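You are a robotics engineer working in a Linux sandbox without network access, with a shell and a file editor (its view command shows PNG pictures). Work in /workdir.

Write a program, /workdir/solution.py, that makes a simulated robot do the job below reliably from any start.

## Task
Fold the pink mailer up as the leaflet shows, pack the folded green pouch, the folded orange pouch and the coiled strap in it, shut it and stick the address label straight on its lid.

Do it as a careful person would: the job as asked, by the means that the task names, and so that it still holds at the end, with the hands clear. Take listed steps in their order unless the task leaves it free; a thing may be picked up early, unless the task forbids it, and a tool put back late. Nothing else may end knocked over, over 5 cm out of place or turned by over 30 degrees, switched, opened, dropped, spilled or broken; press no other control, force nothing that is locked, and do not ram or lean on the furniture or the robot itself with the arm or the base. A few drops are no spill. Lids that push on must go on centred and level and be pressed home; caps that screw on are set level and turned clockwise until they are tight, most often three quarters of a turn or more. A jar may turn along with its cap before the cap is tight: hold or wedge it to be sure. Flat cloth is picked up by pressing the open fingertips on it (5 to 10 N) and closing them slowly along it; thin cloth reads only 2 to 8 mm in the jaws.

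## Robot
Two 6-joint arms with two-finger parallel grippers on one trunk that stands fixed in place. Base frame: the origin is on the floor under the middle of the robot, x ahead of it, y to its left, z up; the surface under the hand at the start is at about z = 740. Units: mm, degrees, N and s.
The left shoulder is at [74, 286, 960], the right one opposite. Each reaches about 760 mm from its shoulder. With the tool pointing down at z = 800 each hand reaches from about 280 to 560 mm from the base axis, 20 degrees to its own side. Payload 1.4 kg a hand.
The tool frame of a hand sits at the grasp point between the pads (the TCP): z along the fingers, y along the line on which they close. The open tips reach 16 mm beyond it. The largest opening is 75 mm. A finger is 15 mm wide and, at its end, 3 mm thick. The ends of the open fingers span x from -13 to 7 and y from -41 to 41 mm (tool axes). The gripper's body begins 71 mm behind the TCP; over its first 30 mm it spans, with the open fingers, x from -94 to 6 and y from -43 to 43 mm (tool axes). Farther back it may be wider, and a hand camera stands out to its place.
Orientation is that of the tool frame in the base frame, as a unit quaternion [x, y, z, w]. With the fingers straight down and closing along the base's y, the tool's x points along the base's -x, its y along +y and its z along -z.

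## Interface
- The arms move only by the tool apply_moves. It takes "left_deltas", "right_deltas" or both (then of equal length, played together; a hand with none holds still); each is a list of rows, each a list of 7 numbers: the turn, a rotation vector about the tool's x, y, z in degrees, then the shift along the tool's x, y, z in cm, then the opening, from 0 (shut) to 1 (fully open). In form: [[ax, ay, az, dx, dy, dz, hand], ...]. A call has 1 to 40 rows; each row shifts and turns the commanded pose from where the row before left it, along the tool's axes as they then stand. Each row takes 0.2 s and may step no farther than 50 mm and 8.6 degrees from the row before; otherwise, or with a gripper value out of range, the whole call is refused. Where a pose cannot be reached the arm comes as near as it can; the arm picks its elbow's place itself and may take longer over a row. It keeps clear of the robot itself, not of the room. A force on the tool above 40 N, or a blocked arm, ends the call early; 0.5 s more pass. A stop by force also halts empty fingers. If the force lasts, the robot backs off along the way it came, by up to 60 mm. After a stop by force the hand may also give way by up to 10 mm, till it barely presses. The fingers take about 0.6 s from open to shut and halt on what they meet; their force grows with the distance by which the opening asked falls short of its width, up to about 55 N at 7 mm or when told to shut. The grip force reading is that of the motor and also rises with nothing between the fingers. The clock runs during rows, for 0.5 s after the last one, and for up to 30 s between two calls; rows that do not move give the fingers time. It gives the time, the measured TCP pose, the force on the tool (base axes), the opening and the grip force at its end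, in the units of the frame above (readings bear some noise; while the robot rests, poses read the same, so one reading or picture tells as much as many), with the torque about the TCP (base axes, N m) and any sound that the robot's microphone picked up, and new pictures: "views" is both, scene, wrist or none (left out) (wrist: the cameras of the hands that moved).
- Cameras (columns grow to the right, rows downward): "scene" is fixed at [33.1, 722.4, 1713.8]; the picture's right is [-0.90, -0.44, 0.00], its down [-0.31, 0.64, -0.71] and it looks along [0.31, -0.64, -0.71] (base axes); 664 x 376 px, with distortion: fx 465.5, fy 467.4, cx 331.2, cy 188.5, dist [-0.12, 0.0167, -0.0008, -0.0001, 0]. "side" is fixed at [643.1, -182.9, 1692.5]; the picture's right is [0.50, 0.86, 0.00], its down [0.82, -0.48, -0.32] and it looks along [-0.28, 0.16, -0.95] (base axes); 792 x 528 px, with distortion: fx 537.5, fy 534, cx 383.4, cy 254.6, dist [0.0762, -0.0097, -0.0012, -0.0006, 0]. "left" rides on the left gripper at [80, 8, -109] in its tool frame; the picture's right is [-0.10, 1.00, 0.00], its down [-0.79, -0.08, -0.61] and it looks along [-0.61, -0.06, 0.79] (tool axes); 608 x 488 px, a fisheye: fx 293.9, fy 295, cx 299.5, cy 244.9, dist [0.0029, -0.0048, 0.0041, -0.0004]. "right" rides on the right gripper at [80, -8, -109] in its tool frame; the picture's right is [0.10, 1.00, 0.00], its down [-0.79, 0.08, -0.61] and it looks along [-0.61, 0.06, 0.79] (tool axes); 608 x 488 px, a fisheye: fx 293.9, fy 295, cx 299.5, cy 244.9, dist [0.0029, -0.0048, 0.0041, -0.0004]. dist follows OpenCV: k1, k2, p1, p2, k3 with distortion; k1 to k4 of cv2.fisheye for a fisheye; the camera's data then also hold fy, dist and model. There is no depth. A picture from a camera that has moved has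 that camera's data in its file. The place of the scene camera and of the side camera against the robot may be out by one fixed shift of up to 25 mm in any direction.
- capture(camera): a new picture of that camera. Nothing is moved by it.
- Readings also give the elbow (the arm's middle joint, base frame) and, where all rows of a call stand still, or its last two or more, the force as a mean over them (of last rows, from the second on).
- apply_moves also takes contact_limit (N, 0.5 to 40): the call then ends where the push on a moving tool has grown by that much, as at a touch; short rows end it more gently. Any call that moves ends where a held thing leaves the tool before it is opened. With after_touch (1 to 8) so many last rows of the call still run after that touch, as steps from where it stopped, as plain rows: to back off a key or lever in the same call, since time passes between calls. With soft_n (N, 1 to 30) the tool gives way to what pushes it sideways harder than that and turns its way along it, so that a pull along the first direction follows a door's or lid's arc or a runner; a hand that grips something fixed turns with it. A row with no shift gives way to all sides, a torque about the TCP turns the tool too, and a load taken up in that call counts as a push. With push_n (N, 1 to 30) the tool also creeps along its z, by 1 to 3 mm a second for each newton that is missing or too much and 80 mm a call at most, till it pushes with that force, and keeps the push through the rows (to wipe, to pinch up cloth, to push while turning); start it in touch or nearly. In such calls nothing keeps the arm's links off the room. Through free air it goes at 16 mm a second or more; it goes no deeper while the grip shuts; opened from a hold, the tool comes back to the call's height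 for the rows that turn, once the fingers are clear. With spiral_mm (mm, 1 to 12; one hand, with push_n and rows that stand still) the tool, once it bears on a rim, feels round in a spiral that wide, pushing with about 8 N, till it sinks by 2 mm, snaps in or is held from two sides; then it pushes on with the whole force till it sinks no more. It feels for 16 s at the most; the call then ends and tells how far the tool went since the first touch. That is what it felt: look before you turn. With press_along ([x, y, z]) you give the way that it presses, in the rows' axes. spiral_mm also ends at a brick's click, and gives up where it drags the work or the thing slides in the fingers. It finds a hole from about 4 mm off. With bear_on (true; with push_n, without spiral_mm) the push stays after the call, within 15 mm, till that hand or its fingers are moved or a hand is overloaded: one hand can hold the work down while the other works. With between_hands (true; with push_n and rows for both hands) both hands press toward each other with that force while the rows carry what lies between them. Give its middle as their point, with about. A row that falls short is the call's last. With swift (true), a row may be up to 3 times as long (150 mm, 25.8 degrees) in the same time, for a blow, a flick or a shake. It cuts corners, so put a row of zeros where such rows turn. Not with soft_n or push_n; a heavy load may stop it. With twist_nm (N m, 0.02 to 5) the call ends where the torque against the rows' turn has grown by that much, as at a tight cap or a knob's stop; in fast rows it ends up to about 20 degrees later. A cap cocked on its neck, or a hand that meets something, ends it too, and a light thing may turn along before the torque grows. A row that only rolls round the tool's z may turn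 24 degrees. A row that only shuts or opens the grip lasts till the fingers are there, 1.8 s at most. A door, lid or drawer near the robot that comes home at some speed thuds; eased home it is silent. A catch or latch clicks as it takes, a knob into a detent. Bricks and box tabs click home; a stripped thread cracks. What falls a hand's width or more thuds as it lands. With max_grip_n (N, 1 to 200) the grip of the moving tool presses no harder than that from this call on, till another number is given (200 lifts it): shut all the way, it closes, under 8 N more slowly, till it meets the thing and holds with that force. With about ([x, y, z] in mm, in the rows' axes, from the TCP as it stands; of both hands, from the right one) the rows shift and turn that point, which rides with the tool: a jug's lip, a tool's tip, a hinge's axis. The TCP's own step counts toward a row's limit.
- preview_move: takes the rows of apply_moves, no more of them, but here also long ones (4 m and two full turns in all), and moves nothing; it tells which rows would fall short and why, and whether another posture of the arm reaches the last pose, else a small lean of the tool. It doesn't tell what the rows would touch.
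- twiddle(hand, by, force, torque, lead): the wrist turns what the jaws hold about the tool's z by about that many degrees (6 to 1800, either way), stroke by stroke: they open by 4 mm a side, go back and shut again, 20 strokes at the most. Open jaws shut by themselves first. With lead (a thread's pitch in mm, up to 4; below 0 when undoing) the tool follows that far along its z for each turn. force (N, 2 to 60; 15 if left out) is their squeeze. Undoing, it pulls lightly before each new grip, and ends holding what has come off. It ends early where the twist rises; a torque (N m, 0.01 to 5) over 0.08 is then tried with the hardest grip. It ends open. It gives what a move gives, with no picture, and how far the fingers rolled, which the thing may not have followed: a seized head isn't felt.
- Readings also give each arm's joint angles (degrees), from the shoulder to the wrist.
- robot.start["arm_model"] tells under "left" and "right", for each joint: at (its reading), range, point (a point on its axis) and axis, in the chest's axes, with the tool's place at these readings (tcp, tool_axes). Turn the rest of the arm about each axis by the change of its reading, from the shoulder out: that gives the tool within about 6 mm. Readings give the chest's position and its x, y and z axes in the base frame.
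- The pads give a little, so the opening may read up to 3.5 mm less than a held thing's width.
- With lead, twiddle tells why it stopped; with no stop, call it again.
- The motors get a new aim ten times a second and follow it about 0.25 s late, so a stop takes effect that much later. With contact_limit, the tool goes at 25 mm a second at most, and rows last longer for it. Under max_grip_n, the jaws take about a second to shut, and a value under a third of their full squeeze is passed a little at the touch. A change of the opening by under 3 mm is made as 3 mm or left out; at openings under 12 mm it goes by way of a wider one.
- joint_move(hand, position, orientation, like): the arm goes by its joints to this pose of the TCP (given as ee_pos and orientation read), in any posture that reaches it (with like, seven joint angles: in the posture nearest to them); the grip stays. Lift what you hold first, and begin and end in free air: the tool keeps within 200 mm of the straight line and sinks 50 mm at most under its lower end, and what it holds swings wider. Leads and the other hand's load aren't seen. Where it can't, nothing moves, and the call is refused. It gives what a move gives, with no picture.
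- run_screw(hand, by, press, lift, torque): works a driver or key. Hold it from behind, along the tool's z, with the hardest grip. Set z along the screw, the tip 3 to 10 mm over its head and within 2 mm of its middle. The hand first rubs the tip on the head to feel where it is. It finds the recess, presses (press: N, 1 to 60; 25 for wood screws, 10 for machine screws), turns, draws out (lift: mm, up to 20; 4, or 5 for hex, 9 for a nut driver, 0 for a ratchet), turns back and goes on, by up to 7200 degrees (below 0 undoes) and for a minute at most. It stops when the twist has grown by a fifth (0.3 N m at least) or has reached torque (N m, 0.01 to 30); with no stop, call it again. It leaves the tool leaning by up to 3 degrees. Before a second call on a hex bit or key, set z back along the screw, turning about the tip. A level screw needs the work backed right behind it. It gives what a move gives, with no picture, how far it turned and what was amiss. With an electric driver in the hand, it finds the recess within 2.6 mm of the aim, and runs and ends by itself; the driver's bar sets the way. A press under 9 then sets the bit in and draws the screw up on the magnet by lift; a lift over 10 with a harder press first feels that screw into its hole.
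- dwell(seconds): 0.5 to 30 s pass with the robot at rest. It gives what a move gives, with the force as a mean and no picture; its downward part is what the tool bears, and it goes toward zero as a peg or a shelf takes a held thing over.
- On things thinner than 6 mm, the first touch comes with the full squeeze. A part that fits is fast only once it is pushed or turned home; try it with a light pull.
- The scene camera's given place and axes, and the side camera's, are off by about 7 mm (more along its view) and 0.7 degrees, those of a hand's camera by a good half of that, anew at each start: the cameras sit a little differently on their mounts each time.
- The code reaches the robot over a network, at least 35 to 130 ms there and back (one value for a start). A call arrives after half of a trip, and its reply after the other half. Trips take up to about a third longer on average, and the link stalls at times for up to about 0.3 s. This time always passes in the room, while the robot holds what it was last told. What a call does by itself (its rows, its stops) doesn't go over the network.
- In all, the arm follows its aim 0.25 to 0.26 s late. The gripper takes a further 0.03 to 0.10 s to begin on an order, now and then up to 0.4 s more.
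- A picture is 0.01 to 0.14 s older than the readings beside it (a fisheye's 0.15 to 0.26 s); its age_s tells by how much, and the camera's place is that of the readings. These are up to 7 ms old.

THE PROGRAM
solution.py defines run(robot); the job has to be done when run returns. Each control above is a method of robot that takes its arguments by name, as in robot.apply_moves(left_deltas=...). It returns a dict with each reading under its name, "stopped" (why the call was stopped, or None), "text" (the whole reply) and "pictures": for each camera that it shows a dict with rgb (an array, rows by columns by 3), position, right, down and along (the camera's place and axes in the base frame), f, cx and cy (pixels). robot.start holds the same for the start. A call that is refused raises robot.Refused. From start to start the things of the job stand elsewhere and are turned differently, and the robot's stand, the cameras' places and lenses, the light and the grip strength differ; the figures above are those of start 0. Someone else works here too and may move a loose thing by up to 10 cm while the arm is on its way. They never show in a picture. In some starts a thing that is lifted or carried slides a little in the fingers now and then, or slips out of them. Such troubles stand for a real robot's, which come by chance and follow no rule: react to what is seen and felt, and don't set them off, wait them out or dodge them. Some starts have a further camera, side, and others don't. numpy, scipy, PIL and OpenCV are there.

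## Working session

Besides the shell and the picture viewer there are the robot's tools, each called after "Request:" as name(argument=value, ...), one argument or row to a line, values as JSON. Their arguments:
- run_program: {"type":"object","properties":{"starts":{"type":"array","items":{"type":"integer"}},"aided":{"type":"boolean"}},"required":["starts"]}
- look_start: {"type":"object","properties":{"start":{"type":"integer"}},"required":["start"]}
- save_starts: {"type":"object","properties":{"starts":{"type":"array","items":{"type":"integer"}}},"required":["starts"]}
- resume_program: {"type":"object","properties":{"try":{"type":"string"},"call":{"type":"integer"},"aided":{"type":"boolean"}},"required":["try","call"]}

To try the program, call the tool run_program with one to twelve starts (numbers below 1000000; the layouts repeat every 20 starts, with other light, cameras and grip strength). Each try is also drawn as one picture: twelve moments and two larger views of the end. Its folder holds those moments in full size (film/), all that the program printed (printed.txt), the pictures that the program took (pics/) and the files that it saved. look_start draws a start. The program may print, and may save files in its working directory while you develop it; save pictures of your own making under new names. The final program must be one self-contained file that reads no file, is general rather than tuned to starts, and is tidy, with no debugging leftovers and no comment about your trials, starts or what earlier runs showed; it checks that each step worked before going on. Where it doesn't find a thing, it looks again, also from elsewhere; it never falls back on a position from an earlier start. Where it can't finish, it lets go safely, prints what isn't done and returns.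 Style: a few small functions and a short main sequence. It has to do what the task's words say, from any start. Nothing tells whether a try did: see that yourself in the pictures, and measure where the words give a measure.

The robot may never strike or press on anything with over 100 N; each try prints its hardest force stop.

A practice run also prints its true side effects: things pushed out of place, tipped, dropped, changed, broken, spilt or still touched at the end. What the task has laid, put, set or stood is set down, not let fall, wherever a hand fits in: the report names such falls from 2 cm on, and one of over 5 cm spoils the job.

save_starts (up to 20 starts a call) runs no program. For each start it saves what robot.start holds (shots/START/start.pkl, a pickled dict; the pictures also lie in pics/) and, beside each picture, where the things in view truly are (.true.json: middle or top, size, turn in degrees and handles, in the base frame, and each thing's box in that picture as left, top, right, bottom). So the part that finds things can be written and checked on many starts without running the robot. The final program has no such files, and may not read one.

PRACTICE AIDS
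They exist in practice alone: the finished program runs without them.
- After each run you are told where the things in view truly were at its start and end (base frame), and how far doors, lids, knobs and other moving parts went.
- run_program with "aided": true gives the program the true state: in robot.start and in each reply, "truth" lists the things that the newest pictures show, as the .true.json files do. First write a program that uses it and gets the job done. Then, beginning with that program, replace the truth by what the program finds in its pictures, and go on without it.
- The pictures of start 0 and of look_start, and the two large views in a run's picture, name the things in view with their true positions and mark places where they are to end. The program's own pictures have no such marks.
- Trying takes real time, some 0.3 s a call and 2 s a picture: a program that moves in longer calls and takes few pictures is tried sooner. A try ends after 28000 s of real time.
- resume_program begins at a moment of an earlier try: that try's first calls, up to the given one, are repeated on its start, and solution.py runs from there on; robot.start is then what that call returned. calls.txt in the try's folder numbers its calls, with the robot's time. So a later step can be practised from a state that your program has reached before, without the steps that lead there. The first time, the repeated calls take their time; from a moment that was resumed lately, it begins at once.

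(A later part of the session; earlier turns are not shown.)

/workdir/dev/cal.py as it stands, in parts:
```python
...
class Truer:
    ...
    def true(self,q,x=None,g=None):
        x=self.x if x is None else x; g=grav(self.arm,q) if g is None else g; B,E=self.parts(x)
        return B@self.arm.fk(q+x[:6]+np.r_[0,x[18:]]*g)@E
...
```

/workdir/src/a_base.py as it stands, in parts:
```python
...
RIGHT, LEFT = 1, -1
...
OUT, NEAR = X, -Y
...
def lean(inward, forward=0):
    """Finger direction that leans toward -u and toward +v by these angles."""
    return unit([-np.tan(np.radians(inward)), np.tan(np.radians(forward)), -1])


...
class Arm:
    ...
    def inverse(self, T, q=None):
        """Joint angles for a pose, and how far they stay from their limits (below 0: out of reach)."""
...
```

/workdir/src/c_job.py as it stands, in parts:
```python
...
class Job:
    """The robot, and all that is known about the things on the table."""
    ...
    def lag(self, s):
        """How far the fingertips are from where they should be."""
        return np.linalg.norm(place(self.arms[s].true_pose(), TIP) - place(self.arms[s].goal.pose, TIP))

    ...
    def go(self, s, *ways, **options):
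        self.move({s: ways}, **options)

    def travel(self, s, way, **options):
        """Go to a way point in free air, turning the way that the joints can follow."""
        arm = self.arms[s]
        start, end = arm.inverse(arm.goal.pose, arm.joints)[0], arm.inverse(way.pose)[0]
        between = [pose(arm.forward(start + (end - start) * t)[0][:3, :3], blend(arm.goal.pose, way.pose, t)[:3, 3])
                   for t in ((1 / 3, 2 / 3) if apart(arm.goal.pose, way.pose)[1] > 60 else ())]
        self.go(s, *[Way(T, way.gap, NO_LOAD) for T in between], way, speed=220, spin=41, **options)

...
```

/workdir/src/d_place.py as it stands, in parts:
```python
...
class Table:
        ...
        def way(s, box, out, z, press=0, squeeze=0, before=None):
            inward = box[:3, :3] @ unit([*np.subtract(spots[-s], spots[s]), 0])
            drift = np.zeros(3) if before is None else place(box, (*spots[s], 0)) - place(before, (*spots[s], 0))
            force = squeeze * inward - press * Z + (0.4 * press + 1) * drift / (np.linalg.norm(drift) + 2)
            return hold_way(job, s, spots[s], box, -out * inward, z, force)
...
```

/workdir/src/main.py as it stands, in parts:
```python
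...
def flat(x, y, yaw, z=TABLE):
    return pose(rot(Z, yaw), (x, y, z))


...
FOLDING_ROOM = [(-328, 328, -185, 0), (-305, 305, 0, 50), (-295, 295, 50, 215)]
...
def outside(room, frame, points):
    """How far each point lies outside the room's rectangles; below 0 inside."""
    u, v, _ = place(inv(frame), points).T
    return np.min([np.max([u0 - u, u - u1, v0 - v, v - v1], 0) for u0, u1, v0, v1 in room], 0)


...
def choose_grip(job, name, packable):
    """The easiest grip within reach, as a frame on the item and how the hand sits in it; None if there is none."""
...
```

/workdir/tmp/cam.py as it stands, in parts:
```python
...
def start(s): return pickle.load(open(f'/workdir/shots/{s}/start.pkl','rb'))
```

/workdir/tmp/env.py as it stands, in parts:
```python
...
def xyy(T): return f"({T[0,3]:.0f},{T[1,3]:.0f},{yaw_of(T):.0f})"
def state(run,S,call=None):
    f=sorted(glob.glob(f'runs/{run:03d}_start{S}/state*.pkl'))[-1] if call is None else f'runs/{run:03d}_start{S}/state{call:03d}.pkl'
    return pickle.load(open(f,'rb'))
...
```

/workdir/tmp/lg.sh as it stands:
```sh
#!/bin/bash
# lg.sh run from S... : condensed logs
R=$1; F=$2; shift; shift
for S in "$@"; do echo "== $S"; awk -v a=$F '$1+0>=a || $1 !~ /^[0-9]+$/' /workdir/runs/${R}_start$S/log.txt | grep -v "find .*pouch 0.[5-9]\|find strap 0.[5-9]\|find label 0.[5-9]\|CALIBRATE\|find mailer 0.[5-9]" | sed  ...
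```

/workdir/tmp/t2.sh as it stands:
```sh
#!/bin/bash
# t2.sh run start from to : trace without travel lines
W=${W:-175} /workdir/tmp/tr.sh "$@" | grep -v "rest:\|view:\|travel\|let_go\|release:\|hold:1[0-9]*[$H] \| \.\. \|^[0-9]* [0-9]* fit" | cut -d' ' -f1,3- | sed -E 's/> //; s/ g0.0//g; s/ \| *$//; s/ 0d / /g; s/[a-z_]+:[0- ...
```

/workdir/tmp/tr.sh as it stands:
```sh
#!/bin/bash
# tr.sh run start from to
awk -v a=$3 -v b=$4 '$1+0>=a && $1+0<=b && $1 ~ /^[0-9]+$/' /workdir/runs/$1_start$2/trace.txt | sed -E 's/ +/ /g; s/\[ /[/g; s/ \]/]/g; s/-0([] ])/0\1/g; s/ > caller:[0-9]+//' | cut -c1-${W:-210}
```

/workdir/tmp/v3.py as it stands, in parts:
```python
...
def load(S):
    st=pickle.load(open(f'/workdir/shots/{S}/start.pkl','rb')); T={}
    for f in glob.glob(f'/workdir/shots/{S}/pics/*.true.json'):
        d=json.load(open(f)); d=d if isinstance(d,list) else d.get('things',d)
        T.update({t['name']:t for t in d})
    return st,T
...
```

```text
truly, at the end (base frame, mm): pink mailer middle [379.0, 10.0, 741.0], turned -85.0 degrees; folded green pouch middle [442.0, -498.0, 749.0], turned 3.0 degrees; pink mailer inside top [383.0, 10.0, 743.0], turned -85.0 degrees; folded orange pouch middle [480.0, -387.0, 749.0], turned -152.0 degrees; coiled strap middle [376.0, -327.0, 749.0], turned -72.0 degrees; address label middle [625.0, 338.0, 815.0], turned -78.0 degrees; pink mailer left inner wall middle [362.0, 201.0, 749.0], turned to 13.8 degrees (shut 90.0, open 0.0); pink mailer left wall top middle [365.0, 169.0, 742.0], turned to 1.1 degrees (shut 90.0, open 0.0); pink mailer right front ear middle [303.0, -115.0, 742.0], turned to 0.0 degrees (shut 90.0, open 0.0); pink mailer left front ear middle [283.0, 119.0, 742.0], turned to 1.3 degrees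 (shut 90.0, open 0.0); pink mailer right inner wall middle [395.0, -183.0, 747.0], turned to 8.0 degrees (shut 90.0, open 0.0); pink mailer left lid wing middle [460.0, 124.0, 853.0], turned to 0.1 degrees (shut 90.0, open 0.0); pink mailer left outer wall middle [368.0, 136.0, 742.0], turned to 0.0 degrees (shut 90.0, open 0.0); pink mailer right wall top middle [393.0, -150.0, 742.0], turned to 1.8 degrees (shut 90.0, open 0.0); pink mailer right outer wall middle [390.0, -117.0, 742.0], turned to 0.1 degrees (shut 90.0, open 0.0); pink mailer left back ear middle [438.0, 132.0, 768.0], turned to -12.1 degrees (shut 90.0, open 0.0)
truly, parts that move: pink mailer left inner wall turns from 90 (shut) to 0 (open) degrees: 0 at the start, 0 to 35.3 on the way, 13.8 at the end; pink mailer left wall top turns from 90 (shut) to 0 (open) degrees: 0 at the start, 0 to 3.4 on the way, 1.1 at the end; pink mailer left outer wall turns from 90 (shut) to 0 (open) degrees: -0 at the start, -0.1 to 0.9 on the way, 0 at the end; pink mailer left front ear turns from 90 (shut) to 0 (open) degrees: -0 at the start, -0 to 1.4 on the way, 1.3 at the end; pink mailer left back ear turns from 90 (shut) to 0 (open) degrees: 0 at the start, -34.9 to 7 on the way, -12.1 at the end; pink mailer right front ear turns from 90 (shut) to 0 (open) degrees: -0 at the start, -0 to -0 on the way, 0 at the end; pink mailer right inner wall turns from 90 (shut) to 0 (open) degrees: 0 at the start, 0 to 25.2 on the way, 8 at the end; pink mailer right wall top turns from 90 (shut) to 0 (open) degrees: 0 at the start, 0 to 15.4 on the way, 1.8 at the end
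Stopped: could not lift the front wall. Not done: fold walls, fold sides, pack, close mailer, label mailer.

start 12: the program ran to its end; ended at 450 s after 297 calls; force stops 0; side effects: none; picture: runs/084_start12/film.png
truly, at the start (base frame, mm): pink mailer middle [342.0, 41.0, 741.0], turned -82.0 degrees; folded green pouch middle [376.0, -414.0, 749.0], turned 169.0 degrees; pink mailer inside top [346.0, 41.0, 743.0], turned -82.0 degrees; folded orange pouch middle [498.0, -323.0, 749.0], turned 3.0 degrees; coiled strap middle [363.0, -241.0, 749.0], turned -155.0 degrees; address label middle [516.0, 321.0, 815.0], turned -85.0 degrees; pink mailer front wall middle [256.0, 29.0, 741.0], turned to -0.0 degrees (shut 90.0, open 0.0); pink mailer left front ear middle [242.0, 146.0, 741.0], turned to -0.0 degrees (shut 90.0, open 0.0); pink mailer left outer wall middle [326.0, 166.0, 741.0], turned to -0.0 degrees (shut 90.0, open 0.0); pink mailer right front ear middle [273.0, -87.0, 741.0], turned to -0.0 degrees (shut 90.0, open 0.0); pink mailer left wall top middle [321.0, 200.0, 741.0], turned to 0.0 degrees (shut 90.0, open 0.0); pink mailer back wall middle [429.0, 52.0, 741.0], turned to -0.0 degrees (shut 90.0, open 0.0); pink mailer right outer wall middle [359.0, -85.0, 741.0], turned to -0.0 degrees (shut 90.0, open 0.0); pink mailer left back ear middle [412.0, 169.0, 741.0], turned to 0.0 degrees (shut 90.0, open 0.0); pink mailer left inner wall middle [317.0, 233.0, 741.0], turned to 0.0 degrees (shut 90.0, open 0.0); pink mailer right wall top middle [364.0, -118.0, 741.0], turned to 0.0 degrees (shut 90.0, open 0.0)
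truly, at the end (base frame, mm): pink mailer middle [510.0, -44.0, 741.0], turned -50.0 degrees; folded green pouch middle [376.0, -414.0, 749.0], turned 169.0 degrees; pink mailer inside top [513.0, -41.0, 743.0], turned -50.0 degrees; folded orange pouch middle [498.0, -323.0, 749.0], turned 3.0 degrees; coiled strap middle [484.0, -435.0, 749.0], turned -124.0 degrees; address label middle [516.0, 321.0, 815.0], turned -85.0 degrees; pink mailer left lid wing middle [504.0, 90.0, 856.0], turned to 0.1 degrees (shut 90.0, open 0.0); pink mailer left inner wall middle [387.0, 105.0, 746.0], turned to 7.7 degrees (shut 90.0, open 0.0); pink mailer left back ear middle [493.0, 91.0, 768.0], turned to -25.9 degrees (shut 90.0, open 0.0); pink mailer left wall top middle [408.0, 80.0, 742.0], turned to 0.1 degrees (shut 90.0, open 0.0); pink mailer left outer wall middle [429.0, 53.0, 742.0], turned to 0.0 degrees (shut 90.0, open 0.0); pink mailer right front ear middle [519.0, -189.0, 742.0], turned to 0.0 degrees (shut 90.0, open 0.0); pink mailer front wall middle [443.0, -99.0, 742.0], turned to 0.7 degrees (shut 90.0, open 0.0); pink mailer left front ear middle [369.0, -8.0, 742.0], turned to 1.0 degrees (shut 90.0, open 0.0); pink mailer lid middle [572.0, 8.0, 855.0], turned to -0.1 degrees (shut 90.0, open 0.0); pink mailer tuck flap middle [585.0, 18.0, 935.0], turned to 0.3 degrees (shut 90.0, open 0.0)
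truly, parts that move: pink mailer front wall turns from 90 (shut) to 0 (open) degrees: -0 at the start, -0 to 0.9 on the way, 0.7 at the end; pink mailer left front ear turns from 90 (shut) to 0 (open) degrees: -0 at the start, -0 to 1.4 on the way, 1 at the end; pink mailer left outer wall turns from 90 (shut) to 0 (open) degrees: -0 at the start, -0.1 to 2 on the way, 0 at the end; pink mailer right front ear turns from 90 (shut) to 0 (open) degrees: -0 at the start, -0 to -0 on the way, 0 at the end; pink mailer left wall top turns from 90 (shut) to 0 (open) degrees: 0 at the start, 0 to 14 on the way, 0.1 at the end; pink mailer back wall turns from 90 (shut) to 0 (open) degrees: -0 at the start, -0.1 to 157.8 on the way, 77.9 at the end; pink mailer right outer wall turns from 90 (shut) to 0 (open) degrees: -0 at the start, -0.1 to 0.1 on the way, 0.1 at the end; pink mailer left back ear turns from 90 (shut) to 0 (open) degrees: 0 at the start, -63.3 to 8.7 on the way, -25.9 at the end
Stopped: could not lift the front wall. Not done: fold walls, fold sides, pack, close mailer, label mailer.

start 15: the program ran to its end; ended at 1084 s after 658 calls; force stops 0; side effects: none; picture: runs/084_start15/film.png
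truly, at the start (base frame, mm): pink mailer middle [380.0, 85.0, 741.0], turned -78.0 degrees; folded green pouch middle [600.0, -187.0, 749.0], turned 40.0 degrees; pink mailer inside top [384.0, 86.0, 743.0], turned -78.0 degrees; folded orange pouch middle [467.0, -198.0, 749.0], turned -178.0 degrees; coiled strap middle [599.0, -76.0, 749.0], turned 105.0 degrees; address label middle [617.0, 423.0, 815.0], turned -97.0 degrees; pink mailer left outer wall middle [353.0, 208.0, 741.0], turned to -0.0 degrees (shut 90.0, open 0.0); pink mailer left wall top middle [346.0, 241.0, 741.0], turned to 0.0 degrees (shut 90.0, open 0.0); pink mailer left front ear middle [271.0, 181.0, 741.0], turned to -0.0 degrees (shut 90.0, open 0.0); pink mailer left back ear middle [439.0, 218.0, 741.0], turned to 0.0 degrees (shut 90.0, open 0.0); pink mailer left inner wall middle [339.0, 274.0, 741.0], turned to 0.0 degrees (shut 90.0, open 0.0); pink mailer front wall middle [295.0, 66.0, 741.0], turned to 0.0 degrees (shut 90.0, open 0.0); pink mailer back wall middle [465.0, 104.0, 741.0], turned to -0.0 degrees (shut 90.0, open 0.0); pink mailer left lid wing middle [526.0, 226.0, 741.0], turned to 0.0 degrees (shut 90.0, open 0.0); pink mailer lid middle [549.0, 122.0, 741.0], turned to -0.0 degrees (shut 90.0, open 0.0); pink mailer right outer wall middle [407.0, -39.0, 741.0], turned to -0.0 degrees (shut 90.0, open 0.0)
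truly, at the end (base frame, mm): pink mailer middle [393.0, -8.0, 741.0], turned -95.0 degrees; pink mailer inside top [397.0, -9.0, 743.0], turned -95.0 degrees; folded orange pouch middle [409.0, 16.0, 770.0], turned -95.0 degrees; address label middle [394.0, -31.0, 802.0], turned -93.0 degrees; pink mailer right wall top middle [385.0, -101.0, 803.0], turned to 84.7 degrees (shut 90.0, open 0.0); pink mailer left wall top middle [401.0, 84.0, 803.0], turned to 82.9 degrees (shut 90.0, open 0.0); pink mailer left front ear middle [370.0, 87.0, 771.0], turned to 89.5 degrees (shut 90.0, open 0.0); pink mailer right outer wall middle [385.0, -104.0, 772.0], turned to 89.6 degrees (shut 90.0, open 0.0); pink mailer left outer wall middle [402.0, 87.0, 772.0], turned to 89.6 degrees (shut 90.0, open 0.0); pink mailer right lid wing middle [387.0, -93.0, 778.0], turned to 89.0 degrees (shut 90.0, open 0.0); pink mailer left lid wing middle [401.0, 75.0, 778.0], turned to 92.4 degrees (shut 90.0, open 0.0); pink mailer right inner wall middle [386.0, -97.0, 773.0], turned to 94.6 degrees (shut 90.0, open 0.0); pink mailer left inner wall middle [401.0, 80.0, 773.0], turned to 96.4 degrees (shut 90.0, open 0.0); pink mailer right back ear middle [416.0, -103.0, 770.0], turned to 89.5 degrees (shut 90.0, open 0.0); pink mailer left back ear middle [432.0, 81.0, 770.0], turned to 89.5 degrees (shut 90.0, open 0.0); pink mailer lid middle [394.0, -8.0, 800.0], turned to 91.2 degrees (shut 90.0, open 0.0)
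truly, parts that move: pink mailer left outer wall turns from 90 (shut) to 0 (open) degrees: -0 at the start, -0.1 to 90.4 on the way, 89.6 at the end; pink mailer left wall top turns from 90 (shut) to 0 (open) degrees: 0 at the start, -0.4 to 98.3 on the way, 82.9 at the end; pink mailer left front ear turns from 90 (shut) to 0 (open) degrees: -0 at the start, -44.3 to 154.8 on the way, 89.5 at the end; pink mailer left back ear turns from 90 (shut) to 0 (open) degrees: 0 at the start, -34.4 to 151.4 on the way, 89.5 at the end; pink mailer left inner wall turns from 90 (shut) to 0 (open) degrees: 0 at the start, 0 to 110.4 on the way, 96.4 at the end; pink mailer front wall turns from 90 (shut) to 0 (open) degrees: 0 at the start, 0 to 150.9 on the way, 89.2 at the end; pink mailer back wall turns from 90 (shut) to 0 (open) degrees: -0 at the start, -0 to 149.8 on the way, 91.2 at the end; pink mailer left lid wing turns from 90 (shut) to 0 (open) degrees: 0 at the start, 0 to 163.6 on the way, 92.4 at the end
fold the ears in: the front ear is stuck
The mailer is folded, packed, shut and labelled.

start 17: the program ran to its end; ended at 490 s after 306 calls; force stops 0; side effects: none; picture: runs/084_start17/film.png
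truly, at the start (base frame, mm): pink mailer middle [432.0, 53.0, 741.0], turned -83.0 degrees; folded green pouch middle [533.0, -237.0, 749.0], turned -147.0 degrees; pink mailer inside top [436.0, 53.0, 743.0], turned -83.0 degrees; folded orange pouch middle [525.0, -388.0, 749.0], turned -115.0 degrees; coiled strap middle [322.0, -145.0, 749.0], turned -45.0 degrees; address label middle [642.0, 353.0, 815.0], turned -117.0 degrees; pink mailer right inner wall middle [455.0, -139.0, 741.0], turned to 0.0 degrees (shut 90.0, open 0.0); pink mailer right front ear middle [361.0, -74.0, 741.0], turned to -0.0 degrees (shut 90.0, open 0.0); pink mailer right wall top middle [451.0, -106.0, 741.0], turned to 0.0 degrees (shut 90.0, open 0.0); pink mailer right outer wall middle [447.0, -73.0, 741.0], turned to -0.0 degrees (shut 90.0, open 0.0); pink mailer right back ear middle [531.0, -53.0, 741.0], turned to 0.0 degrees (shut 90.0, open 0.0); pink mailer left inner wall middle [408.0, 245.0, 741.0], turned to 0.0 degrees (shut 90.0, open 0.0); pink mailer front wall middle [346.0, 42.0, 741.0], turned to 0.0 degrees (shut 90.0, open 0.0); pink mailer left wall top middle [412.0, 212.0, 741.0], turned to 0.0 degrees (shut 90.0, open 0.0); pink mailer left front ear middle [332.0, 159.0, 741.0], turned to -0.0 degrees (shut 90.0, open 0.0); pink mailer left outer wall middle [416.0, 178.0, 741.0], turned to -0.0 degrees (shut 90.0, open 0.0)
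truly, at the end (base frame, mm): pink mailer middle [498.0, -23.0, 741.0], turned -57.0 degrees; folded green pouch middle [421.0, -344.0, 749.0], turned -155.0 degrees; pink mailer inside top [502.0, -21.0, 743.0], turned -57.0 degrees; folded orange pouch middle [525.0, -388.0, 749.0], turned -115.0 degrees; coiled strap middle [324.0, -391.0, 749.0], turned -31.0 degrees; address label middle [642.0, 353.0, 815.0], turned -117.0 degrees; pink mailer left lid wing middle [508.0, 111.0, 855.0], turned to 0.1 degrees (shut 90.0, open 0.0); pink mailer left inner wall middle [392.0, 139.0, 747.0], turned to 7.8 degrees (shut 90.0, open 0.0); pink mailer left wall top middle [410.0, 111.0, 742.0], turned to 1.7 degrees (shut 90.0, open 0.0); pink mailer left back ear middle [496.0, 113.0, 768.0], turned to -24.6 degrees (shut 90.0, open 0.0); pink mailer right front ear middle [491.0, -168.0, 742.0], turned to 0.0 degrees (shut 90.0, open 0.0); pink mailer left outer wall middle [429.0, 83.0, 742.0], turned to 0.0 degrees (shut 90.0, open 0.0); pink mailer front wall middle [426.0, -71.0, 742.0], turned to 0.8 degrees (shut 90.0, open 0.0); pink mailer left front ear middle [362.0, 28.0, 742.0], turned to 1.1 degrees (shut 90.0, open 0.0); pink mailer lid middle [567.0, 22.0, 855.0], turned to -0.1 degrees (shut 90.0, open 0.0); pink mailer tuck flap middle [582.0, 32.0, 934.0], turned to 0.4 degrees (shut 90.0, open 0.0)
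truly, parts that move: pink mailer right inner wall turns from 90 (shut) to 0 (open) degrees: 0 at the start, 0 to 25 on the way, 7.6 at the end; pink mailer right front ear turns from 90 (shut) to 0 (open) degrees: -0 at the start, -0 to -0 on the way, 0 at the end; pink mailer right wall top turns from 90 (shut) to 0 (open) degrees: 0 at the start, 0 to 14.8 on the way, 0.3 at the end; pink mailer right outer wall turns from 90 (shut) to 0 (open) degrees: -0 at the start, -0.1 to 0.1 on the way, 0.1 at the end; pink mailer right back ear turns from 90 (shut) to 0 (open) degrees: 0 at the start, -61.2 to 0 on the way, -22.8 at the end; pink mailer left inner wall turns from 90 (shut) to 0 (open) degrees: 0 at the start, 0 to 24.9 on the way, 7.8 at the end; pink mailer front wall turns from 90 (shut) to 0 (open) degrees: 0 at the start, 0 to 1 on the way, 0.8 at the end; pink mailer left wall top turns from 90 (shut) to 0 (open) degrees: 0 at the start, 0 to 15.5 on the way, 1.7 at the end
Stopped: could not lift the front wall. Not done: fold walls, fold sides, pack, close mailer, label mailer.

start 19: the program ran to its end; ended at 1126 s after 706 calls; force stops 0; side effects: none; picture: runs/084_start19/film.png
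truly, at the start (base frame, mm): pink mailer middle [395.0, 160.0, 741.0], turned -99.0 degrees; folded green pouch middle [588.0, -133.0, 749.0], turned -104.0 degrees; pink mailer inside top [399.0, 159.0, 743.0], turned -99.0 degrees; folded orange pouch middle [592.0, -265.0, 749.0], turned 10.0 degrees; coiled strap middle [493.0, -86.0, 749.0], turned 62.0 degrees; address label middle [516.0, 347.0, 815.0], turned -54.0 degrees; pink mailer front wall middle [309.0, 174.0, 741.0], turned to 0.0 degrees (shut 90.0, open 0.0); pink mailer left front ear middle [329.0, 289.0, 741.0], turned to -0.0 degrees (shut 90.0, open 0.0); pink mailer left outer wall middle [415.0, 285.0, 741.0], turned to -0.0 degrees (shut 90.0, open 0.0); pink mailer back wall middle [481.0, 146.0, 741.0], turned to -0.0 degrees (shut 90.0, open 0.0); pink mailer right front ear middle [291.0, 58.0, 741.0], turned to -0.0 degrees (shut 90.0, open 0.0); pink mailer right outer wall middle [374.0, 35.0, 741.0], turned to -0.0 degrees (shut 90.0, open 0.0); pink mailer left wall top middle [420.0, 318.0, 741.0], turned to 0.0 degrees (shut 90.0, open 0.0); pink mailer left back ear middle [498.0, 262.0, 741.0], turned to 0.0 degrees (shut 90.0, open 0.0); pink mailer left inner wall middle [426.0, 351.0, 741.0], turned to 0.0 degrees (shut 90.0, open 0.0); pink mailer right wall top middle [369.0, 2.0, 741.0], turned to 0.0 degrees (shut 90.0, open 0.0)
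truly, at the end (base frame, mm): pink mailer middle [397.0, -91.0, 741.0], turned -91.0 degrees; folded green pouch middle [426.0, -64.0, 752.0], turned -87.0 degrees; folded orange pouch middle [427.0, -65.0, 770.0], turned 90.0 degrees; coiled strap middle [430.0, -146.0, 752.0], turned -148.0 degrees; address label middle [393.0, -113.0, 802.0], turned -92.0 degrees; pink mailer left wall top middle [398.0, 2.0, 803.0], turned to 82.3 degrees (shut 90.0, open 0.0); pink mailer right wall top middle [396.0, -184.0, 802.0], turned to 93.7 degrees (shut 90.0, open 0.0); pink mailer left outer wall middle [398.0, 5.0, 772.0], turned to 89.6 degrees (shut 90.0, open 0.0); pink mailer left front ear middle [366.0, 2.0, 771.0], turned to 89.5 degrees (shut 90.0, open 0.0); pink mailer left lid wing middle [399.0, -6.0, 778.0], turned to 89.0 degrees (shut 90.0, open 0.0); pink mailer left inner wall middle [398.0, -2.0, 773.0], turned to 97.0 degrees (shut 90.0, open 0.0); pink mailer right outer wall middle [395.0, -187.0, 772.0], turned to 89.6 degrees (shut 90.0, open 0.0); pink mailer right lid wing middle [396.0, -176.0, 778.0], turned to 89.0 degrees (shut 90.0, open 0.0); pink mailer right inner wall middle [396.0, -180.0, 772.0], turned to 85.6 degrees (shut 90.0, open 0.0); pink mailer left back ear middle [429.0, 1.0, 770.0], turned to 89.5 degrees (shut 90.0, open 0.0); pink mailer right back ear middle [426.0, -184.0, 770.0], turned to 89.5 degrees (shut 90.0, open 0.0)
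truly, parts that move: pink mailer front wall turns from 90 (shut) to 0 (open) degrees: 0 at the start, 0 to 147.2 on the way, 89.2 at the end; pink mailer left front ear turns from 90 (shut) to 0 (open) degrees: -0 at the start, -28.1 to 153 on the way, 89.5 at the end; pink mailer left outer wall turns from 90 (shut) to 0 (open) degrees: -0 at the start, -0.1 to 91 on the way, 89.6 at the end; pink mailer back wall turns from 90 (shut) to 0 (open) degrees: -0 at the start, -0 to 149.6 on the way, 91.2 at the end; pink mailer right front ear turns from 90 (shut) to 0 (open) degrees: -0 at the start, -28.1 to 155.5 on the way, 89.5 at the end; pink mailer right outer wall turns from 90 (shut) to 0 (open) degrees: -0 at the start, -0.1 to 90.4 on the way, 89.6 at the end; pink mailer left wall top turns from 90 (shut) to 0 (open) degrees: 0 at the start, 0 to 98.4 on the way, 82.3 at the end; pink mailer left back ear turns from 90 (shut) to 0 (open) degrees: 0 at the start, -33.8 to 149.4 on the way, 89.5 at the end
fold the front wall: the finger slid off the front wall
The mailer is folded, packed, shut and labelled.
```

```bash
cd /workdir; for S in 0 5 11 12 17 10 15 19 8; do echo == $S; a=$(grep "LIFT_FRONT" runs/084_start$S/log.txt | head -1 | awk '{print $1}'); W=200 bash tmp/t2.sh 084 $S $a $((a+18)) | grep -v "LIFT_FRONT\|BEND" | sed -E 's/ [RL](inn|be|fe|top|out|wing)=[-0-9.]+//g; s/ F\[[^]]*\]//g; s/lift_front://; s/ [0-9]d//g' | awk 'NR>=3 && NR<=9' | cut -c1-150; done
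```

```text
== 0
277 1484 | r [29 67 138] e[-1 0 2]
278 1485 | r [30 112 126] e[0 -2 3] | lid=0 back=75 box=(429, -140, -80, 0)
279 1486 | l [-68 -112 7] e[-2 -2 1]
280 1487 | r [31 30 136] e[1 1 2]
282 hold:1280 | r [20 -1 20] e[0 1 5]
283 hold:1281 | r [25 -7 1] e[5 -5 -2]
284 1489 | r [25 -10 0] e[5 -8 -3] | l [-60 -72 54] e[6 16 17]
== 5
241 1484 | r [30 68 135] e[0 -1 -1]
242 1485 | r [29 114 122] e[-1 -3 0] | lid=0 back=73 box=(413, -96, -85, 10)
243 1486 | l [-65 -109 7] e[1 1 1] | box=(413, -97, -85, 10)
244 1487 | r [33 31 132] e[3 -2 -2] | box=(413, -96, -85, 5)
246 hold:1280 | r [19 0 17] e[-1 2 2]
247 hold:1281 | r [20 -5 0] e[0 -3 -3] | back=74 box=(416, -95, -87, 0)
248 1489 | r [18 -7 -1] e[-2 -5 -3] | l [-57 -73 53] e[9 16 16]
== 11
230 1482 | l [-63 -134 60] e[3 -2 44]
232 .. 1482 ["left hand out of reach, approached as far as the arm can: row 1 (row 1: the arm would meet the robot's body; short by 43.0 mm and 1.0 de
232 1482 | l [-63 -134 60] e[3 -2 44]
235 1484 | r [30 40 135] e[0 -1 -1]
236 1485 | r [29 87 132] e[-1 -3 0] | back=75
237 .. 1486 ["left hand out of reach, approached as far as the arm can: row 1 (row 1: the arm would meet the robot's body; short by 22.0 mm and 0.0 de
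237 1486 | l [-62 -134 59] e[4 -24 53]
== 12
219 1484 | r [30 59 138] e[0 -1 2]
220 1485 | r [29 106 127] e[-1 -2 1] | lid=0 back=78 box=(422, -37, -81, 0)
221 1486 | l [-66 -111 7] e[0 -1 1]
222 1487 | r [30 24 129] e[0 1 -3]
224 hold:1280 | r [19 0 18] e[-1 2 3]
225 hold:1281 | r [24 -7 0] e[4 -5 -2]
226 1489 | r [22 -9 1] e[2 -7 -2] | l [-56 -71 55] e[10 18 18]
== 17
226 1484 | r [30 59 136] e[0 -2 0]
227 1485 | r [31 106 125] e[1 -3 -1] | lid=0 back=77 box=(414, -9, -86, 0)
228 1486 | l [-64 -108 7] e[2 2 1]
229 1487 | r [31 23 130] e[1 0 -3]
231 hold:1280 | r [21 -4 17] e[1 -2 2]
232 hold:1281 | r [23 -8 1] e[3 -6 -1]
233 1489 | r [25 -10 0] e[5 -8 -3] | l [-55 -69 55] e[11 20 18]
== 10
243 1484 | r [34 72 137] e[4 0 2]
244 1485 | r [31 117 123] e[1 -2 2] | lid=0 back=73 box=(408, -39, -89, 10)
245 1486 | l [-65 -111 6] e[1 -1 0] | box=(408, -40, -89, 11)
246 1487 | r [32 34 133] e[2 0 -2] | box=(407, -40, -89, 5)
248 hold:1280 | r [21 -1 18] e[1 1 4]
249 hold:1281 | r [23 -4 0] e[3 -2 -2] | front=7 box=(409, -39, -90, 0)
250 1489 | r [23 -5 -1] e[3 -3 -4] | l [-53 -75 52] e[13 13 15] | front=5 box=(411, -39, -91, 0)
== 15
244 1484 | r [29 70 136] e[-1 -1 0]
245 1485 | r [29 115 122] e[-1 -3 0] | lid=0 back=73 box=(392, 11, -91, 10)
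246 1486 | l [-67 -109 6] e[-1 1 0]
247 1487 | r [28 32 131] e[-2 -1 -3] | box=(392, 11, -91, 7)
249 hold:1280 | r [17 -3 17] e[-3 -1 2]
250 hold:1281 | r [23 -5 0] e[3 -3 -3] | front=8 box=(393, 11, -92, 0)
251 1489 | r [21 -5 0] e[1 -3 -3] | l [-71 -96 29] e[-5 -8 -8] | front=32 box=(397, 12, -94, 0)
== 19
253 1484 | r [30 70 135] e[0 0 -1]
254 1485 | r [29 116 121] e[-1 -1 0] | lid=0 back=73 box=(407, -3, -90, 10)
255 1486 | l [-64 -109 7] e[2 1 1]
256 1487 | r [30 34 130] e[0 1 -4] | box=(407, -3, -90, 7)
258 hold:1280 | r [18 -1 16] e[-2 1 1]
259 hold:1281 | r [21 -4 -1] e[1 -2 -4] | front=6 box=(409, -3, -91, 0)
260 1489 | r [20 -4 -1] e[0 -2 -4] | l [-54 -74 51] e[12 15 14] | front=4 box=(410, -2, -92, 0)
== 8
266 1484 | r [29 72 136] e[-1 0 1]
267 1485 | r [31 116 121] e[1 -2 -1] | lid=0 back=73 box=(396, -140, -88, 11)
268 1486 | l [-66 -110 7] e[0 0 1]
269 1487 | r [30 35 134] e[0 1 0] | box=(395, -140, -88, 7)
271 hold:1280 | r [20 1 17] e[0 3 2]
272 hold:1281 | r [23 -1 1] e[3 1 -1] | front=8 box=(397, -139, -89, 0)
273 1489 | r [21 -2 0] e[1 0 -3] | l [-71 -98 28] e[-5 -10 -9] | front=28 box=(401, -138, -91, 0)
```

```bash
cd /workdir; for S in 15 19 10; do echo == $S; grep -E "lift_front:14(89|90|91)|bend_front:150[89]|press_over.*l \[|TROUBLE" runs/084_start$S/trace.txt | sed -E 's/ +/ /g; s/\[ /[/g; s/ \]/]/g; s/ [RL](inn|be|fe|top|out|wing)=[-0-9.]+//g; s/ F\[[^]]*\]//g; s/ [0-9]d//g; s/ g0.0//g; s/r \[[^|]*\| //' | cut -d' ' -f1,4- | cut -c1-110 | awk '{printf "%s; ", $0} END{print ""}' | sed -E 's/(lift_front|bend_front|press_over)://g; s/\| //g'; done; bash tmp/lg.sh 084 0 11 | grep -E "stations|SHOVE"; bash tmp/lg.sh 084 370 8 | head -8; W=190 bash tmp/t2.sh 084 8 405 420 | head -14
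```

```text
== 15
223 1381 l [-154 -13 1] e[-2 1 -2] back=145; 224 1381 l [-154 -13 1] e[-2 1 -2] back=149; 225 1387 l [-154 -13 1] e[-2 1 -2] back=150; 251 1489 l [-71 -96 29] e[-5 -8 -8] front=32 box=(397, 12, -94, 0); 252 1490 l [-73 -58 46] e[-7 0 -2] front=61 back=74 box=(406, 10, -99, 0); 253 1491 l [-68 -107 96] e[-2 1 -4] front=27; 269 1489 l [-66 -85 37] e[0 3 -0] front=58; 270 1490 l [-66 -60 47] e[0 -2 -2] front=89; 271 1491 l [-67 -108 98] e[-1 -0 -2] front=43; 283 1381 l [-81 -25 30] e[-3 -4 -4] front=143; 284 1381 l [-81 -24 27] e[-3 -4 -5] front=146; 285 1381 l [-81 -23 25] e[-3 -5 -5] front=150 box=(407, 9, -100, 0); 286 1387 l [-81 -22 25] e[-3 -5 -3] front=151; 287 1388>wait:767 l [-81 -22 25] e[-3 -5 -3] ; 288 1508 l [-78 -100 90] e[0 0 -2] front=89; 289 1509>release:1285 box=(408, 10, -99, 0); 318 the front ear is stuck; 
== 19
233 1381 l [-153 -11 -0] e[-1 3 -3] back=146; 234 1381 l [-153 -11 -0] e[-1 3 -3] back=149; 235 1387 l [-153 -11 -0] e[-1 3 -3] |; 260 1489 l [-54 -74 51] e[12 15 14] front=4 box=(410, -2, -92, 0); 261 1490 l [-59 -31 72] e[7 27 24] ; 262 1491 l [-66 -106 97] e[-0 2 -3] ; 278 1489 l [-67 -96 32] e[-1 -7 -5] front=40 box=(414, -2, -94, 0); 279 1490 l [-67 -54 52] e[-1 4 3] front=82 box=(418, -2, -96, 0); 280 1491 l [-66 -106 98] e[-0 1 -2] front=40; 292 1381 l [-99 -46 4] e[-21 -25 -29] front=76; 292 the finger slid off the front wall; 311 1381 l [-80 -21 33] e[-2 -0 -0] front=142; 312 1381 l [-80 -20 31] e[-2 -0 -1] front=144; 313 1381 l [-80 -19 29] e[-2 -1 -2] front=147; 314 1387 l [-80 -19 30] e[-2 -1 0] ; 315 1388>wait:767 l [-80 -19 30] e[-2 -1 0] ; 316 1508 l [-80 -100 91] e[-2 0 -0] front=87; 317 1509>release:1285 box=(430, 2, -104, 0); 
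== 10
223 1381 l [-156 -14 -1] e[-4 0 -3] back=145; 224 1381 l [-156 -14 -1] e[-4 0 -3] back=149; 225 1387 l [-156 -14 -1] e[-4 0 -3] |; 250 1489 l [-53 -75 52] e[13 13 15] front=5 box=(411, -39, -91, 0); 251 1490 l [-63 -33 68] e[3 25 20] ; 252 1491 l [-70 -108 96] e[-4 -1 -4] ; 268 1489 l [-72 -95 31] e[-6 -6 -6] front=36 box=(417, -38, -94, 0); 269 1490 l [-72 -52 53] e[-6 6 4] front=78 box=(421, -38, -96, 0); 270 1491 l [-69 -107 97] e[-3 0 -3] front=37; 282 1381 l [-103 -48 2] e[-25 -27 -31] front=74; 282 the finger slid off the front wall; 301 1381 l [-80 -20 33] e[-2 1 -0] front=141; 302 1381 l [-81 -18 30] e[-3 1 -1] front=144; 303 1381 l [-81 -17 27] e[-3 0 -2] front=148; 304 1387 l [-79 -16 28] e[-1 -0 0] |; 305 1388>wait:767 l [-80 -16 28] e[-2 -0 0] ; 306 1508 l [-76 -98 91] e[2 2 -0] front=88; 307 1509>release:1285 ; 
62 69 stations (375,0,-90) (395,0,-90)
== 8
382 631 look (389,-162,-90) err(8,-11,-2) Rbe=86 Lout=40 Ltop=4 Linn=8[12]
400 668 .. raise_side:1649 ['stopped in row 2 (left hand): the arm was blocked (hand on something outside)']
400 668 TROUBLE stopped in row 2 (left hand): the arm was blocked (hand on something outside)
412 683 look (390,-167,-87) err(6,-7,-1) front=82 back=87 Rinn=10 Lout=58[50] Ltop=-2[47] Linn=57[12] Lbe=86
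412 683 ROLL_SIDE -1
431 720 SEAT_SIDE -1
439 734 fit 28 0.37 (391,-184,-69)
412 look (390,-167,-87) err(6,-7,-1) front=82 back=87 Rinn=10 Lout=58[50] Ltop=-2[47] Linn=57[12] Lbe=86
412 ROLL_SIDE -1
414 hold:1280 | r [43 -13 17] e[-1 3 2] F[1 1 0] | Rtop=0.3 Ltop=46.7
415 hold:1281 | r [45 -19 0] e[1 -3 -2] 1d F[1 0 22]
417 true_up_walls:1582 | l [-119 83 125] e[1 -2 1] F[-2 -4 1] | Lbe=84
418 true_up_walls:1585 | l [-122 62 123] e[-2 6 -4] 1d F[1 4 0] | Lwing=9 back=88 Lbe=85
419 true_up_walls:1586 | l [-196 32 142] e[-1 1 -2] F[0 3 0] | Lwing=1
```

```bash
cd /workdir; W=210 bash tmp/t2.sh 084 8 395 400 | grep -v "^[0-9]* TROUBLE"; W=210 bash tmp/t2.sh 084 8 425 439; cat > tmp/q3.py <<'E'
exec(open('/workdir/tmp/env.py').read())
job=state(84,8,int(sorted(glob.glob('runs/084_start8/state*.pkl'))[3][-7:-4]))[0]
T=job.table; n=len(T.feeder); O=T.obstacles[:-n]
print(xyy(job.things['label']),T.edge,T.feeder[:,:2].min(0),T.feeder[:,:2].max(0))
for y in (-160,-140,-120,-100): 
    for x in (385,405):
        d=outside(FOLDING_ROOM,flat(x,y,-90),T.obstacles); print(x,y,d.min().round(),T.obstacles[d.argmin(),:2],outside(FOLDING_ROOM,flat(x,y,-90),T.feeder).min().round(),end=' | ')
    print()
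E
python tmp/q3.py; bash tmp/lg.sh 084 0 8 | grep stations
```

```text
395 raise_side:1645 | l [-182 27 66] e[0 -1 -3] F[-1 -2 0] | Lout=40.3
396 raise_side:1646 | l [-80 24 110] e[2 -4 2] 1d F[-4 -4 2] | Linn=19.4 Ltop=8.3 Lout=90.4 Lbe=90 back=86
397 raise_side:1649 | r [43 -19 2] e[-1 -3 -1] 1d F[1 0 21] | l [-85 27 91] e[13 -1 20] 4d F[-2 -1 3] g16.6 | Linn=23.8 Ltop=12.2 Lfe=90
398 raise_side:1649 | r [42 -19 2] e[-2 -3 -1] 1d F[3 0 21] | l [-79 26 87] e[17 -2 21] 5d F[-2 0 7] g24.1 | Linn=24.8 Ltop=29.6
399 raise_side:1649 | r [42 -19 2] e[-2 -3 -1] 1d F[3 -1 21] | l [-82 26 72] e[10 -2 10] 3d F[-1 0 8] g26.3 | Ltop=89.6 Linn=22.7 Lbe=89 Lout=84.9 Lfe=89
400 .. raise_side:1649 ['stopped in row 2 (left hand): the arm was blocked (hand on something outside); the commanded pose is now the measured one']
400 raise_side:1649 | r [42 -14 5] e[-2 2 2] 1d F[0 0 0] | l [-72 32 84] e[17 4 29] 7d F[1 1 1] g26.7 | Linn=15.3 Ltop=70.2 Lout=84.0 box=(402, -155, -88, 0)
425 raise_side:1645 | l [-126 27 101] e[-1 -1 0] F[-3 -4 1] | Ltop=46.8 Lout=49.1
426 raise_side:1646 | l [-79 24 109] e[3 -4 1] 1d F[-1 -1 1] | Ltop=52.4 Lbe=87 back=87 Lout=68.7
427 raise_side:1649 | r [43 -18 1] e[-1 -2 -2] 1d F[4 0 22] | l [-85 25 86] e[14 -3 14] 3d F[-1 0 1] g16.0 | Linn=18.2 Ltop=79.8 Lbe=85 Lout=56.0
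428 raise_side:1649 | r [42 -17 2] e[-2 -1 -1] 1d F[5 0 20] | l [-85 21 75] e[11 -7 8] 3d F[-3 0 6] g24.6 | Linn=21.5 Ltop=91.5 Lbe=94 front=89 Lout=55.6 Lfe=89
429 raise_side:1649 | r [43 -17 1] e[-1 -1 -1] F[3 -1 23] | l [-81 21 73] e[11 -7 11] 4d F[-5 -3 12] g26.7 | Ltop=90.8 Lbe=118 Lout=59.9 Lfe=121
430 raise_side:1649 | r [47 -17 1] e[3 -1 -2] 1d F[-1 -1 23] | l [-83 23 70] e[6 -5 15] 3d F[-7 -9 21] g26.3 | Linn=21.8 Ltop=90.5 Lbe=122 Lout=60.6 Lfe=127
431 raise_side:1649 | r [47 -18 0] e[3 -2 -2] 1d F[-1 1 22] | l [-59 39 83] e[16 11 39] 6d F[-6 -7 13] g56.2 | Linn=24.6 Lbe=121 Ltop=87.8 Lout=61.6
431 SEAT_SIDE -1
432 seat_side:1669 | r [46 -17 1] e[2 -1 -2] 1d F[0 1 20] | l [-68 55 66] e[11 25 48] 8d F[-6 -4 10] g37.4 | Lbe=103 Linn=19.5 Lwing=0 Ltop=92.2 Lout=59.1 lid=-1
433 seat_side:1671 | r [44 -15 3] e[0 1 1] F[0 1 9] | Lout=59.2
434 seat_side:1681 | l [-85 30 88] e[-5 0 -5] 2d F[-2 -1 -2] g37.4 | Linn=13.2 Ltop=60.3 Lbe=85 Lout=57.7 Lfe=86
439 fit 28 0.37 (391,-184,-69)
(430,265,-84) 126.0 [407.7 203.7] [537.6 335.3]
385 -160 -18.0 [582.  78.] 36.0 | 405 -160 -38.0 [582.  78.] 36.0 | 
385 -140 -24.0 [576. 120.] 34.0 | 405 -140 -38.0 [582.  78.] 16.0 | 
385 -120 -24.0 [576. 120.] 19.0 | 405 -120 -44.0 [576. 120.] 14.0 | 
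385 -100 -24.0 [576. 120.] -1.0 | 405 -100 -44.0 [576. 120.] -1.0 | 
62 74 stations (305,-160,-90) (385,-160,-90)
```

```bash
cd /workdir; W=150 bash tmp/lg.sh 084 62 7 | head -14; grep -E "pick:" runs/084_start7/trace.txt | grep -v "travel\|view" | sed -E 's/ +/ /g' | tail -8 | cut -c1-150; cat > tmp/q4.py <<'E'
exec(open('/workdir/tmp/env.py').read())
fs=sorted(glob.glob('runs/084_start7/state*.pkl'))
for f in fs[2:]:
    job=pickle.load(open(f,'rb'))[0]; T=job.things['strap']; c=choose_grip(job,'strap',False)
    print(f[-7:-4],xyy(T),c and (xyy(c[0]),tuple(c[1])), np.linalg.norm((T[:3,3]-job.arms[1].points[0])[:2]).round())
E
python tmp/q4.py; python - <<'E'
import json,glob,numpy as np
for S in range(20):
    T={}
    for f in glob.glob(f'/workdir/shots/{S}/pics/*.true.json'): T.update({t['name']:t for t in json.load(open(f))['things']})
    print(S,[round(np.hypot(T[n]['centre'][0]-74,T[n]['centre'][1]+286)) for n in ('folded green pouch','folded orange pouch','coiled strap')],end='; ')
print(T['coiled strap'])
E
```

```text
== 7
63 70 stations (335,0,-90) (395,0,-90)
63 70 SET_ASIDE orange pouch
69 80 picked orange pouch 0.74 (434,-252,168) err(-2,-16,2) (434,-252,168) (14, 10, 0, 75) 45.4
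75 86 SET_ASIDE green pouch
82 96 picked green pouch 0.74 (607,-170,160) err(4,-22,3) (607,-170,160) (22, 10, 0, 75) 45.4
88 103 SET_ASIDE strap
96 117 .. pick:1154 ['stopped in row 1 (right hand): the held thing left the tool']
119 161 TROUBLE could not grip the strap
132 175 look (364,88,-69) err(-17,-4,2)
132 175 SET_ASIDE strap
147 204 TROUBLE no grip on the strap is within reach
157 216 look (364,88,-69) err(-17,-4,2)
157 216 SET_ASIDE strap
137 182 > pick:1151 | r [248 255 34] e[-2 1 5] 0d F[0 2 0] g75.0 | 
138 183 > pick:1152 | r [250 254 14] e[-0 1 4] 0d F[-0 1 1] g75.0 | 
139 189 > pick:1154 | r [250 253 9] e[-0 -0 -0] 0d F[-1 -2 -1] g0.0 | 
140 191 > pick:1157 | r [250 251 75] e[ 0 -2 -9] 1d F[-0 -7 -0] g75.0 | 
144 195 > pick:1151 | r [251 260 33] e[-0 0 4] 0d F[-1 -7 2] g75.0 | 
145 196 > pick:1152 | r [251 260 14] e[-0 1 5] 0d F[-0 5 -0] g75.0 | 
146 202 > pick:1154 | r [251 259 8] e[-0 -1 -1] 0d F[ 0 -1 0] g0.3 | 
147 204 > pick:1157 | r [251 258 78] e[ 0 -1 -6] 0d F[ 0 -0 -2] g75.0 | 
063 (678,-47,0) ('(678,-47,180)', (47, 0, 0, 75)) 668.0
075 (678,-47,0) ('(678,-47,180)', (47, 0, 0, 75)) 668.0
088 (678,-47,0) ('(678,-47,180)', (47, 0, 0, 75)) 668.0
132 (683,-50,0) ('(683,-50,-160)', (47, 0, 0, 75)) 671.0
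157 (696,-55,0) None 682.0
167 (696,-55,0) None 682.0
0 [465, 228, 450]; 1 [522, 388, 530]; 2 [320, 229, 469]; 3 [587, 341, 244]; 4 [652, 562, 295]; 5 [383, 251, 554]; 6 [454, 393, 575]; 7 [537, 356, 644]; 8 [290, 152, 180]; 9 [404, 483, 279]; 10 [565, 420, 464]; 11 [610, 418, 413]; 12 [328, 426, 292]; 13 [351, 174, 218]; 14 [467, 632, 254]; 15 [535, 403, 565]; 16 [452, 404, 199]; 17 [462, 462, 285]; 18 [363, 199, 332]; 19 [536, 518, 464]; {'name': 'coiled strap', 'centre': [493.0, -86.0, 749.0], 'size': [41.0, 39.0, 18.0], 'yaw': 62.0, 'tilt': 0, 'foot_top_z': [740.0, 758.0], 'box': [119, 237, 147, 265]}
```

```bash
cd /workdir
(cd src; cat a_base.py b_vision.py c_job.py d_place.py e_fold.py f_close.py) > solution.py; cat >> solution.py <<'E'

def run(robot):
    job = Job(robot); arm = job.arms[RIGHT]
    print(robot.start["arm_model"]["right"]["range"])
    arm.limits[2, 0] = 0
    globals()["LEAST_ELBOW"] = 10
    f = lambda x: job.way(RIGHT, (0, 0, 110), lean(45), OUT, 75, frame=flat(x, -286, 180))
    job.travel(RIGHT, f(650))
    for x in range(730, 800, 10):
        try:
            job.go(RIGHT, f(x))
        except Trouble as t:
            print(t)
        print(x, round(arm.inverse(f(x).pose)[0][2]), job.reading["right_joint angles"][3], round(job.lag(RIGHT)), [l[:120] for l in job.reading["text"].split("\n") if "reach" in l])
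E
```

```text
(no output)
```

Request:
run_program(
  starts=[8],
  aided=true,
)

```text
start 8: the program ran to its end; ended at 9 s after 8 calls; force stops 0; side effects: none; picture: runs/085_start8/film.png
truly, at the start (base frame, mm): pink mailer middle [270.0, 82.0, 741.0], turned -106.0 degrees; folded green pouch middle [364.0, -282.0, 749.0], turned 103.0 degrees; pink mailer inside top [274.0, 81.0, 743.0], turned -106.0 degrees; folded orange pouch middle [226.0, -296.0, 749.0], turned 157.0 degrees; coiled strap middle [231.0, -198.0, 749.0], turned -46.0 degrees; address label middle [428.0, 273.0, 815.0], turned -83.0 degrees; pink mailer back wall middle [354.0, 59.0, 741.0], turned to -0.0 degrees (shut 90.0, open 0.0); pink mailer left back ear middle [385.0, 172.0, 741.0], turned to 0.0 degrees (shut 90.0, open 0.0); pink mailer left outer wall middle [305.0, 204.0, 741.0], turned to -0.0 degrees (shut 90.0, open 0.0); pink mailer front wall middle [187.0, 106.0, 741.0], turned to 0.0 degrees (shut 90.0, open 0.0); pink mailer lid middle [436.0, 36.0, 741.0], turned to -0.0 degrees (shut 90.0, open 0.0); pink mailer left wall top middle [314.0, 237.0, 741.0], turned to 0.0 degrees (shut 90.0, open 0.0); pink mailer right back ear middle [321.0, -54.0, 741.0], turned to 0.0 degrees (shut 90.0, open 0.0); pink mailer left lid wing middle [466.0, 138.0, 741.0], turned to 0.0 degrees (shut 90.0, open 0.0); pink mailer left front ear middle [220.0, 219.0, 741.0], turned to -0.0 degrees (shut 90.0, open 0.0); pink mailer right outer wall middle [236.0, -39.0, 741.0], turned to -0.0 degrees (shut 90.0, open 0.0)
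truly, at the end (base frame, mm): pink mailer middle [270.0, 82.0, 741.0], turned -106.0 degrees; folded green pouch middle [364.0, -282.0, 749.0], turned 103.0 degrees; pink mailer inside top [274.0, 81.0, 743.0], turned -106.0 degrees; folded orange pouch middle [226.0, -296.0, 749.0], turned 157.0 degrees; coiled strap middle [231.0, -198.0, 749.0], turned -46.0 degrees; address label middle [428.0, 273.0, 815.0], turned -83.0 degrees; pink mailer back wall middle [354.0, 59.0, 741.0], turned to -0.0 degrees (shut 90.0, open 0.0); pink mailer left back ear middle [385.0, 172.0, 741.0], turned to 0.0 degrees (shut 90.0, open 0.0); pink mailer left outer wall middle [305.0, 204.0, 741.0], turned to -0.0 degrees (shut 90.0, open 0.0); pink mailer front wall middle [187.0, 106.0, 741.0], turned to 0.0 degrees (shut 90.0, open 0.0); pink mailer lid middle [436.0, 36.0, 741.0], turned to -0.0 degrees (shut 90.0, open 0.0); pink mailer left wall top middle [314.0, 237.0, 741.0], turned to 0.0 degrees (shut 90.0, open 0.0); pink mailer right back ear middle [321.0, -54.0, 741.0], turned to 0.0 degrees (shut 90.0, open 0.0); pink mailer left lid wing middle [466.0, 138.0, 741.0], turned to 0.0 degrees (shut 90.0, open 0.0); pink mailer left front ear middle [220.0, 219.0, 741.0], turned to -0.0 degrees (shut 90.0, open 0.0); pink mailer right outer wall middle [236.0, -39.0, 741.0], turned to -0.0 degrees (shut 90.0, open 0.0)
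truly, parts that move: pink mailer back wall turns from 90 (shut) to 0 (open) degrees: -0 at the start, -0 to -0 on the way, -0 at the end; pink mailer left back ear turns from 90 (shut) to 0 (open) degrees: 0 at the start, 0 to 0 on the way, 0 at the end; pink mailer left outer wall turns from 90 (shut) to 0 (open) degrees: -0 at the start, -0 to -0 on the way, -0 at the end; pink mailer front wall turns from 90 (shut) to 0 (open) degrees: 0 at the start, 0 to 0 on the way, 0 at the end; pink mailer lid turns from 90 (shut) to 0 (open) degrees: -0 at the start, -0 to -0 on the way, -0 at the end; pink mailer left wall top turns from 90 (shut) to 0 (open) degrees: 0 at the start, 0 to 0 on the way, 0 at the end; pink mailer right back ear turns from 90 (shut) to 0 (open) degrees: 0 at the start, 0 to 0 on the way, 0 at the end; pink mailer left lid wing turns from 90 (shut) to 0 (open) degrees: 0 at the start, 0 to 0 on the way, 0 at the end
[[-148.0, 173.0], [-88.0, 118.0], [0.0, 0.0], [2.0, 175.0], [-88.0, 88.0], [2.0, 178.0], [-118.0, 118.0]]
730 31 28.8 6 []
740 14 16.4 3 []
750 21 15.0 7 []
760 25 21.1 15 []
770 30 23.2 22 []
780 30 24.2 31 []
790 30 23.9 36 []
```

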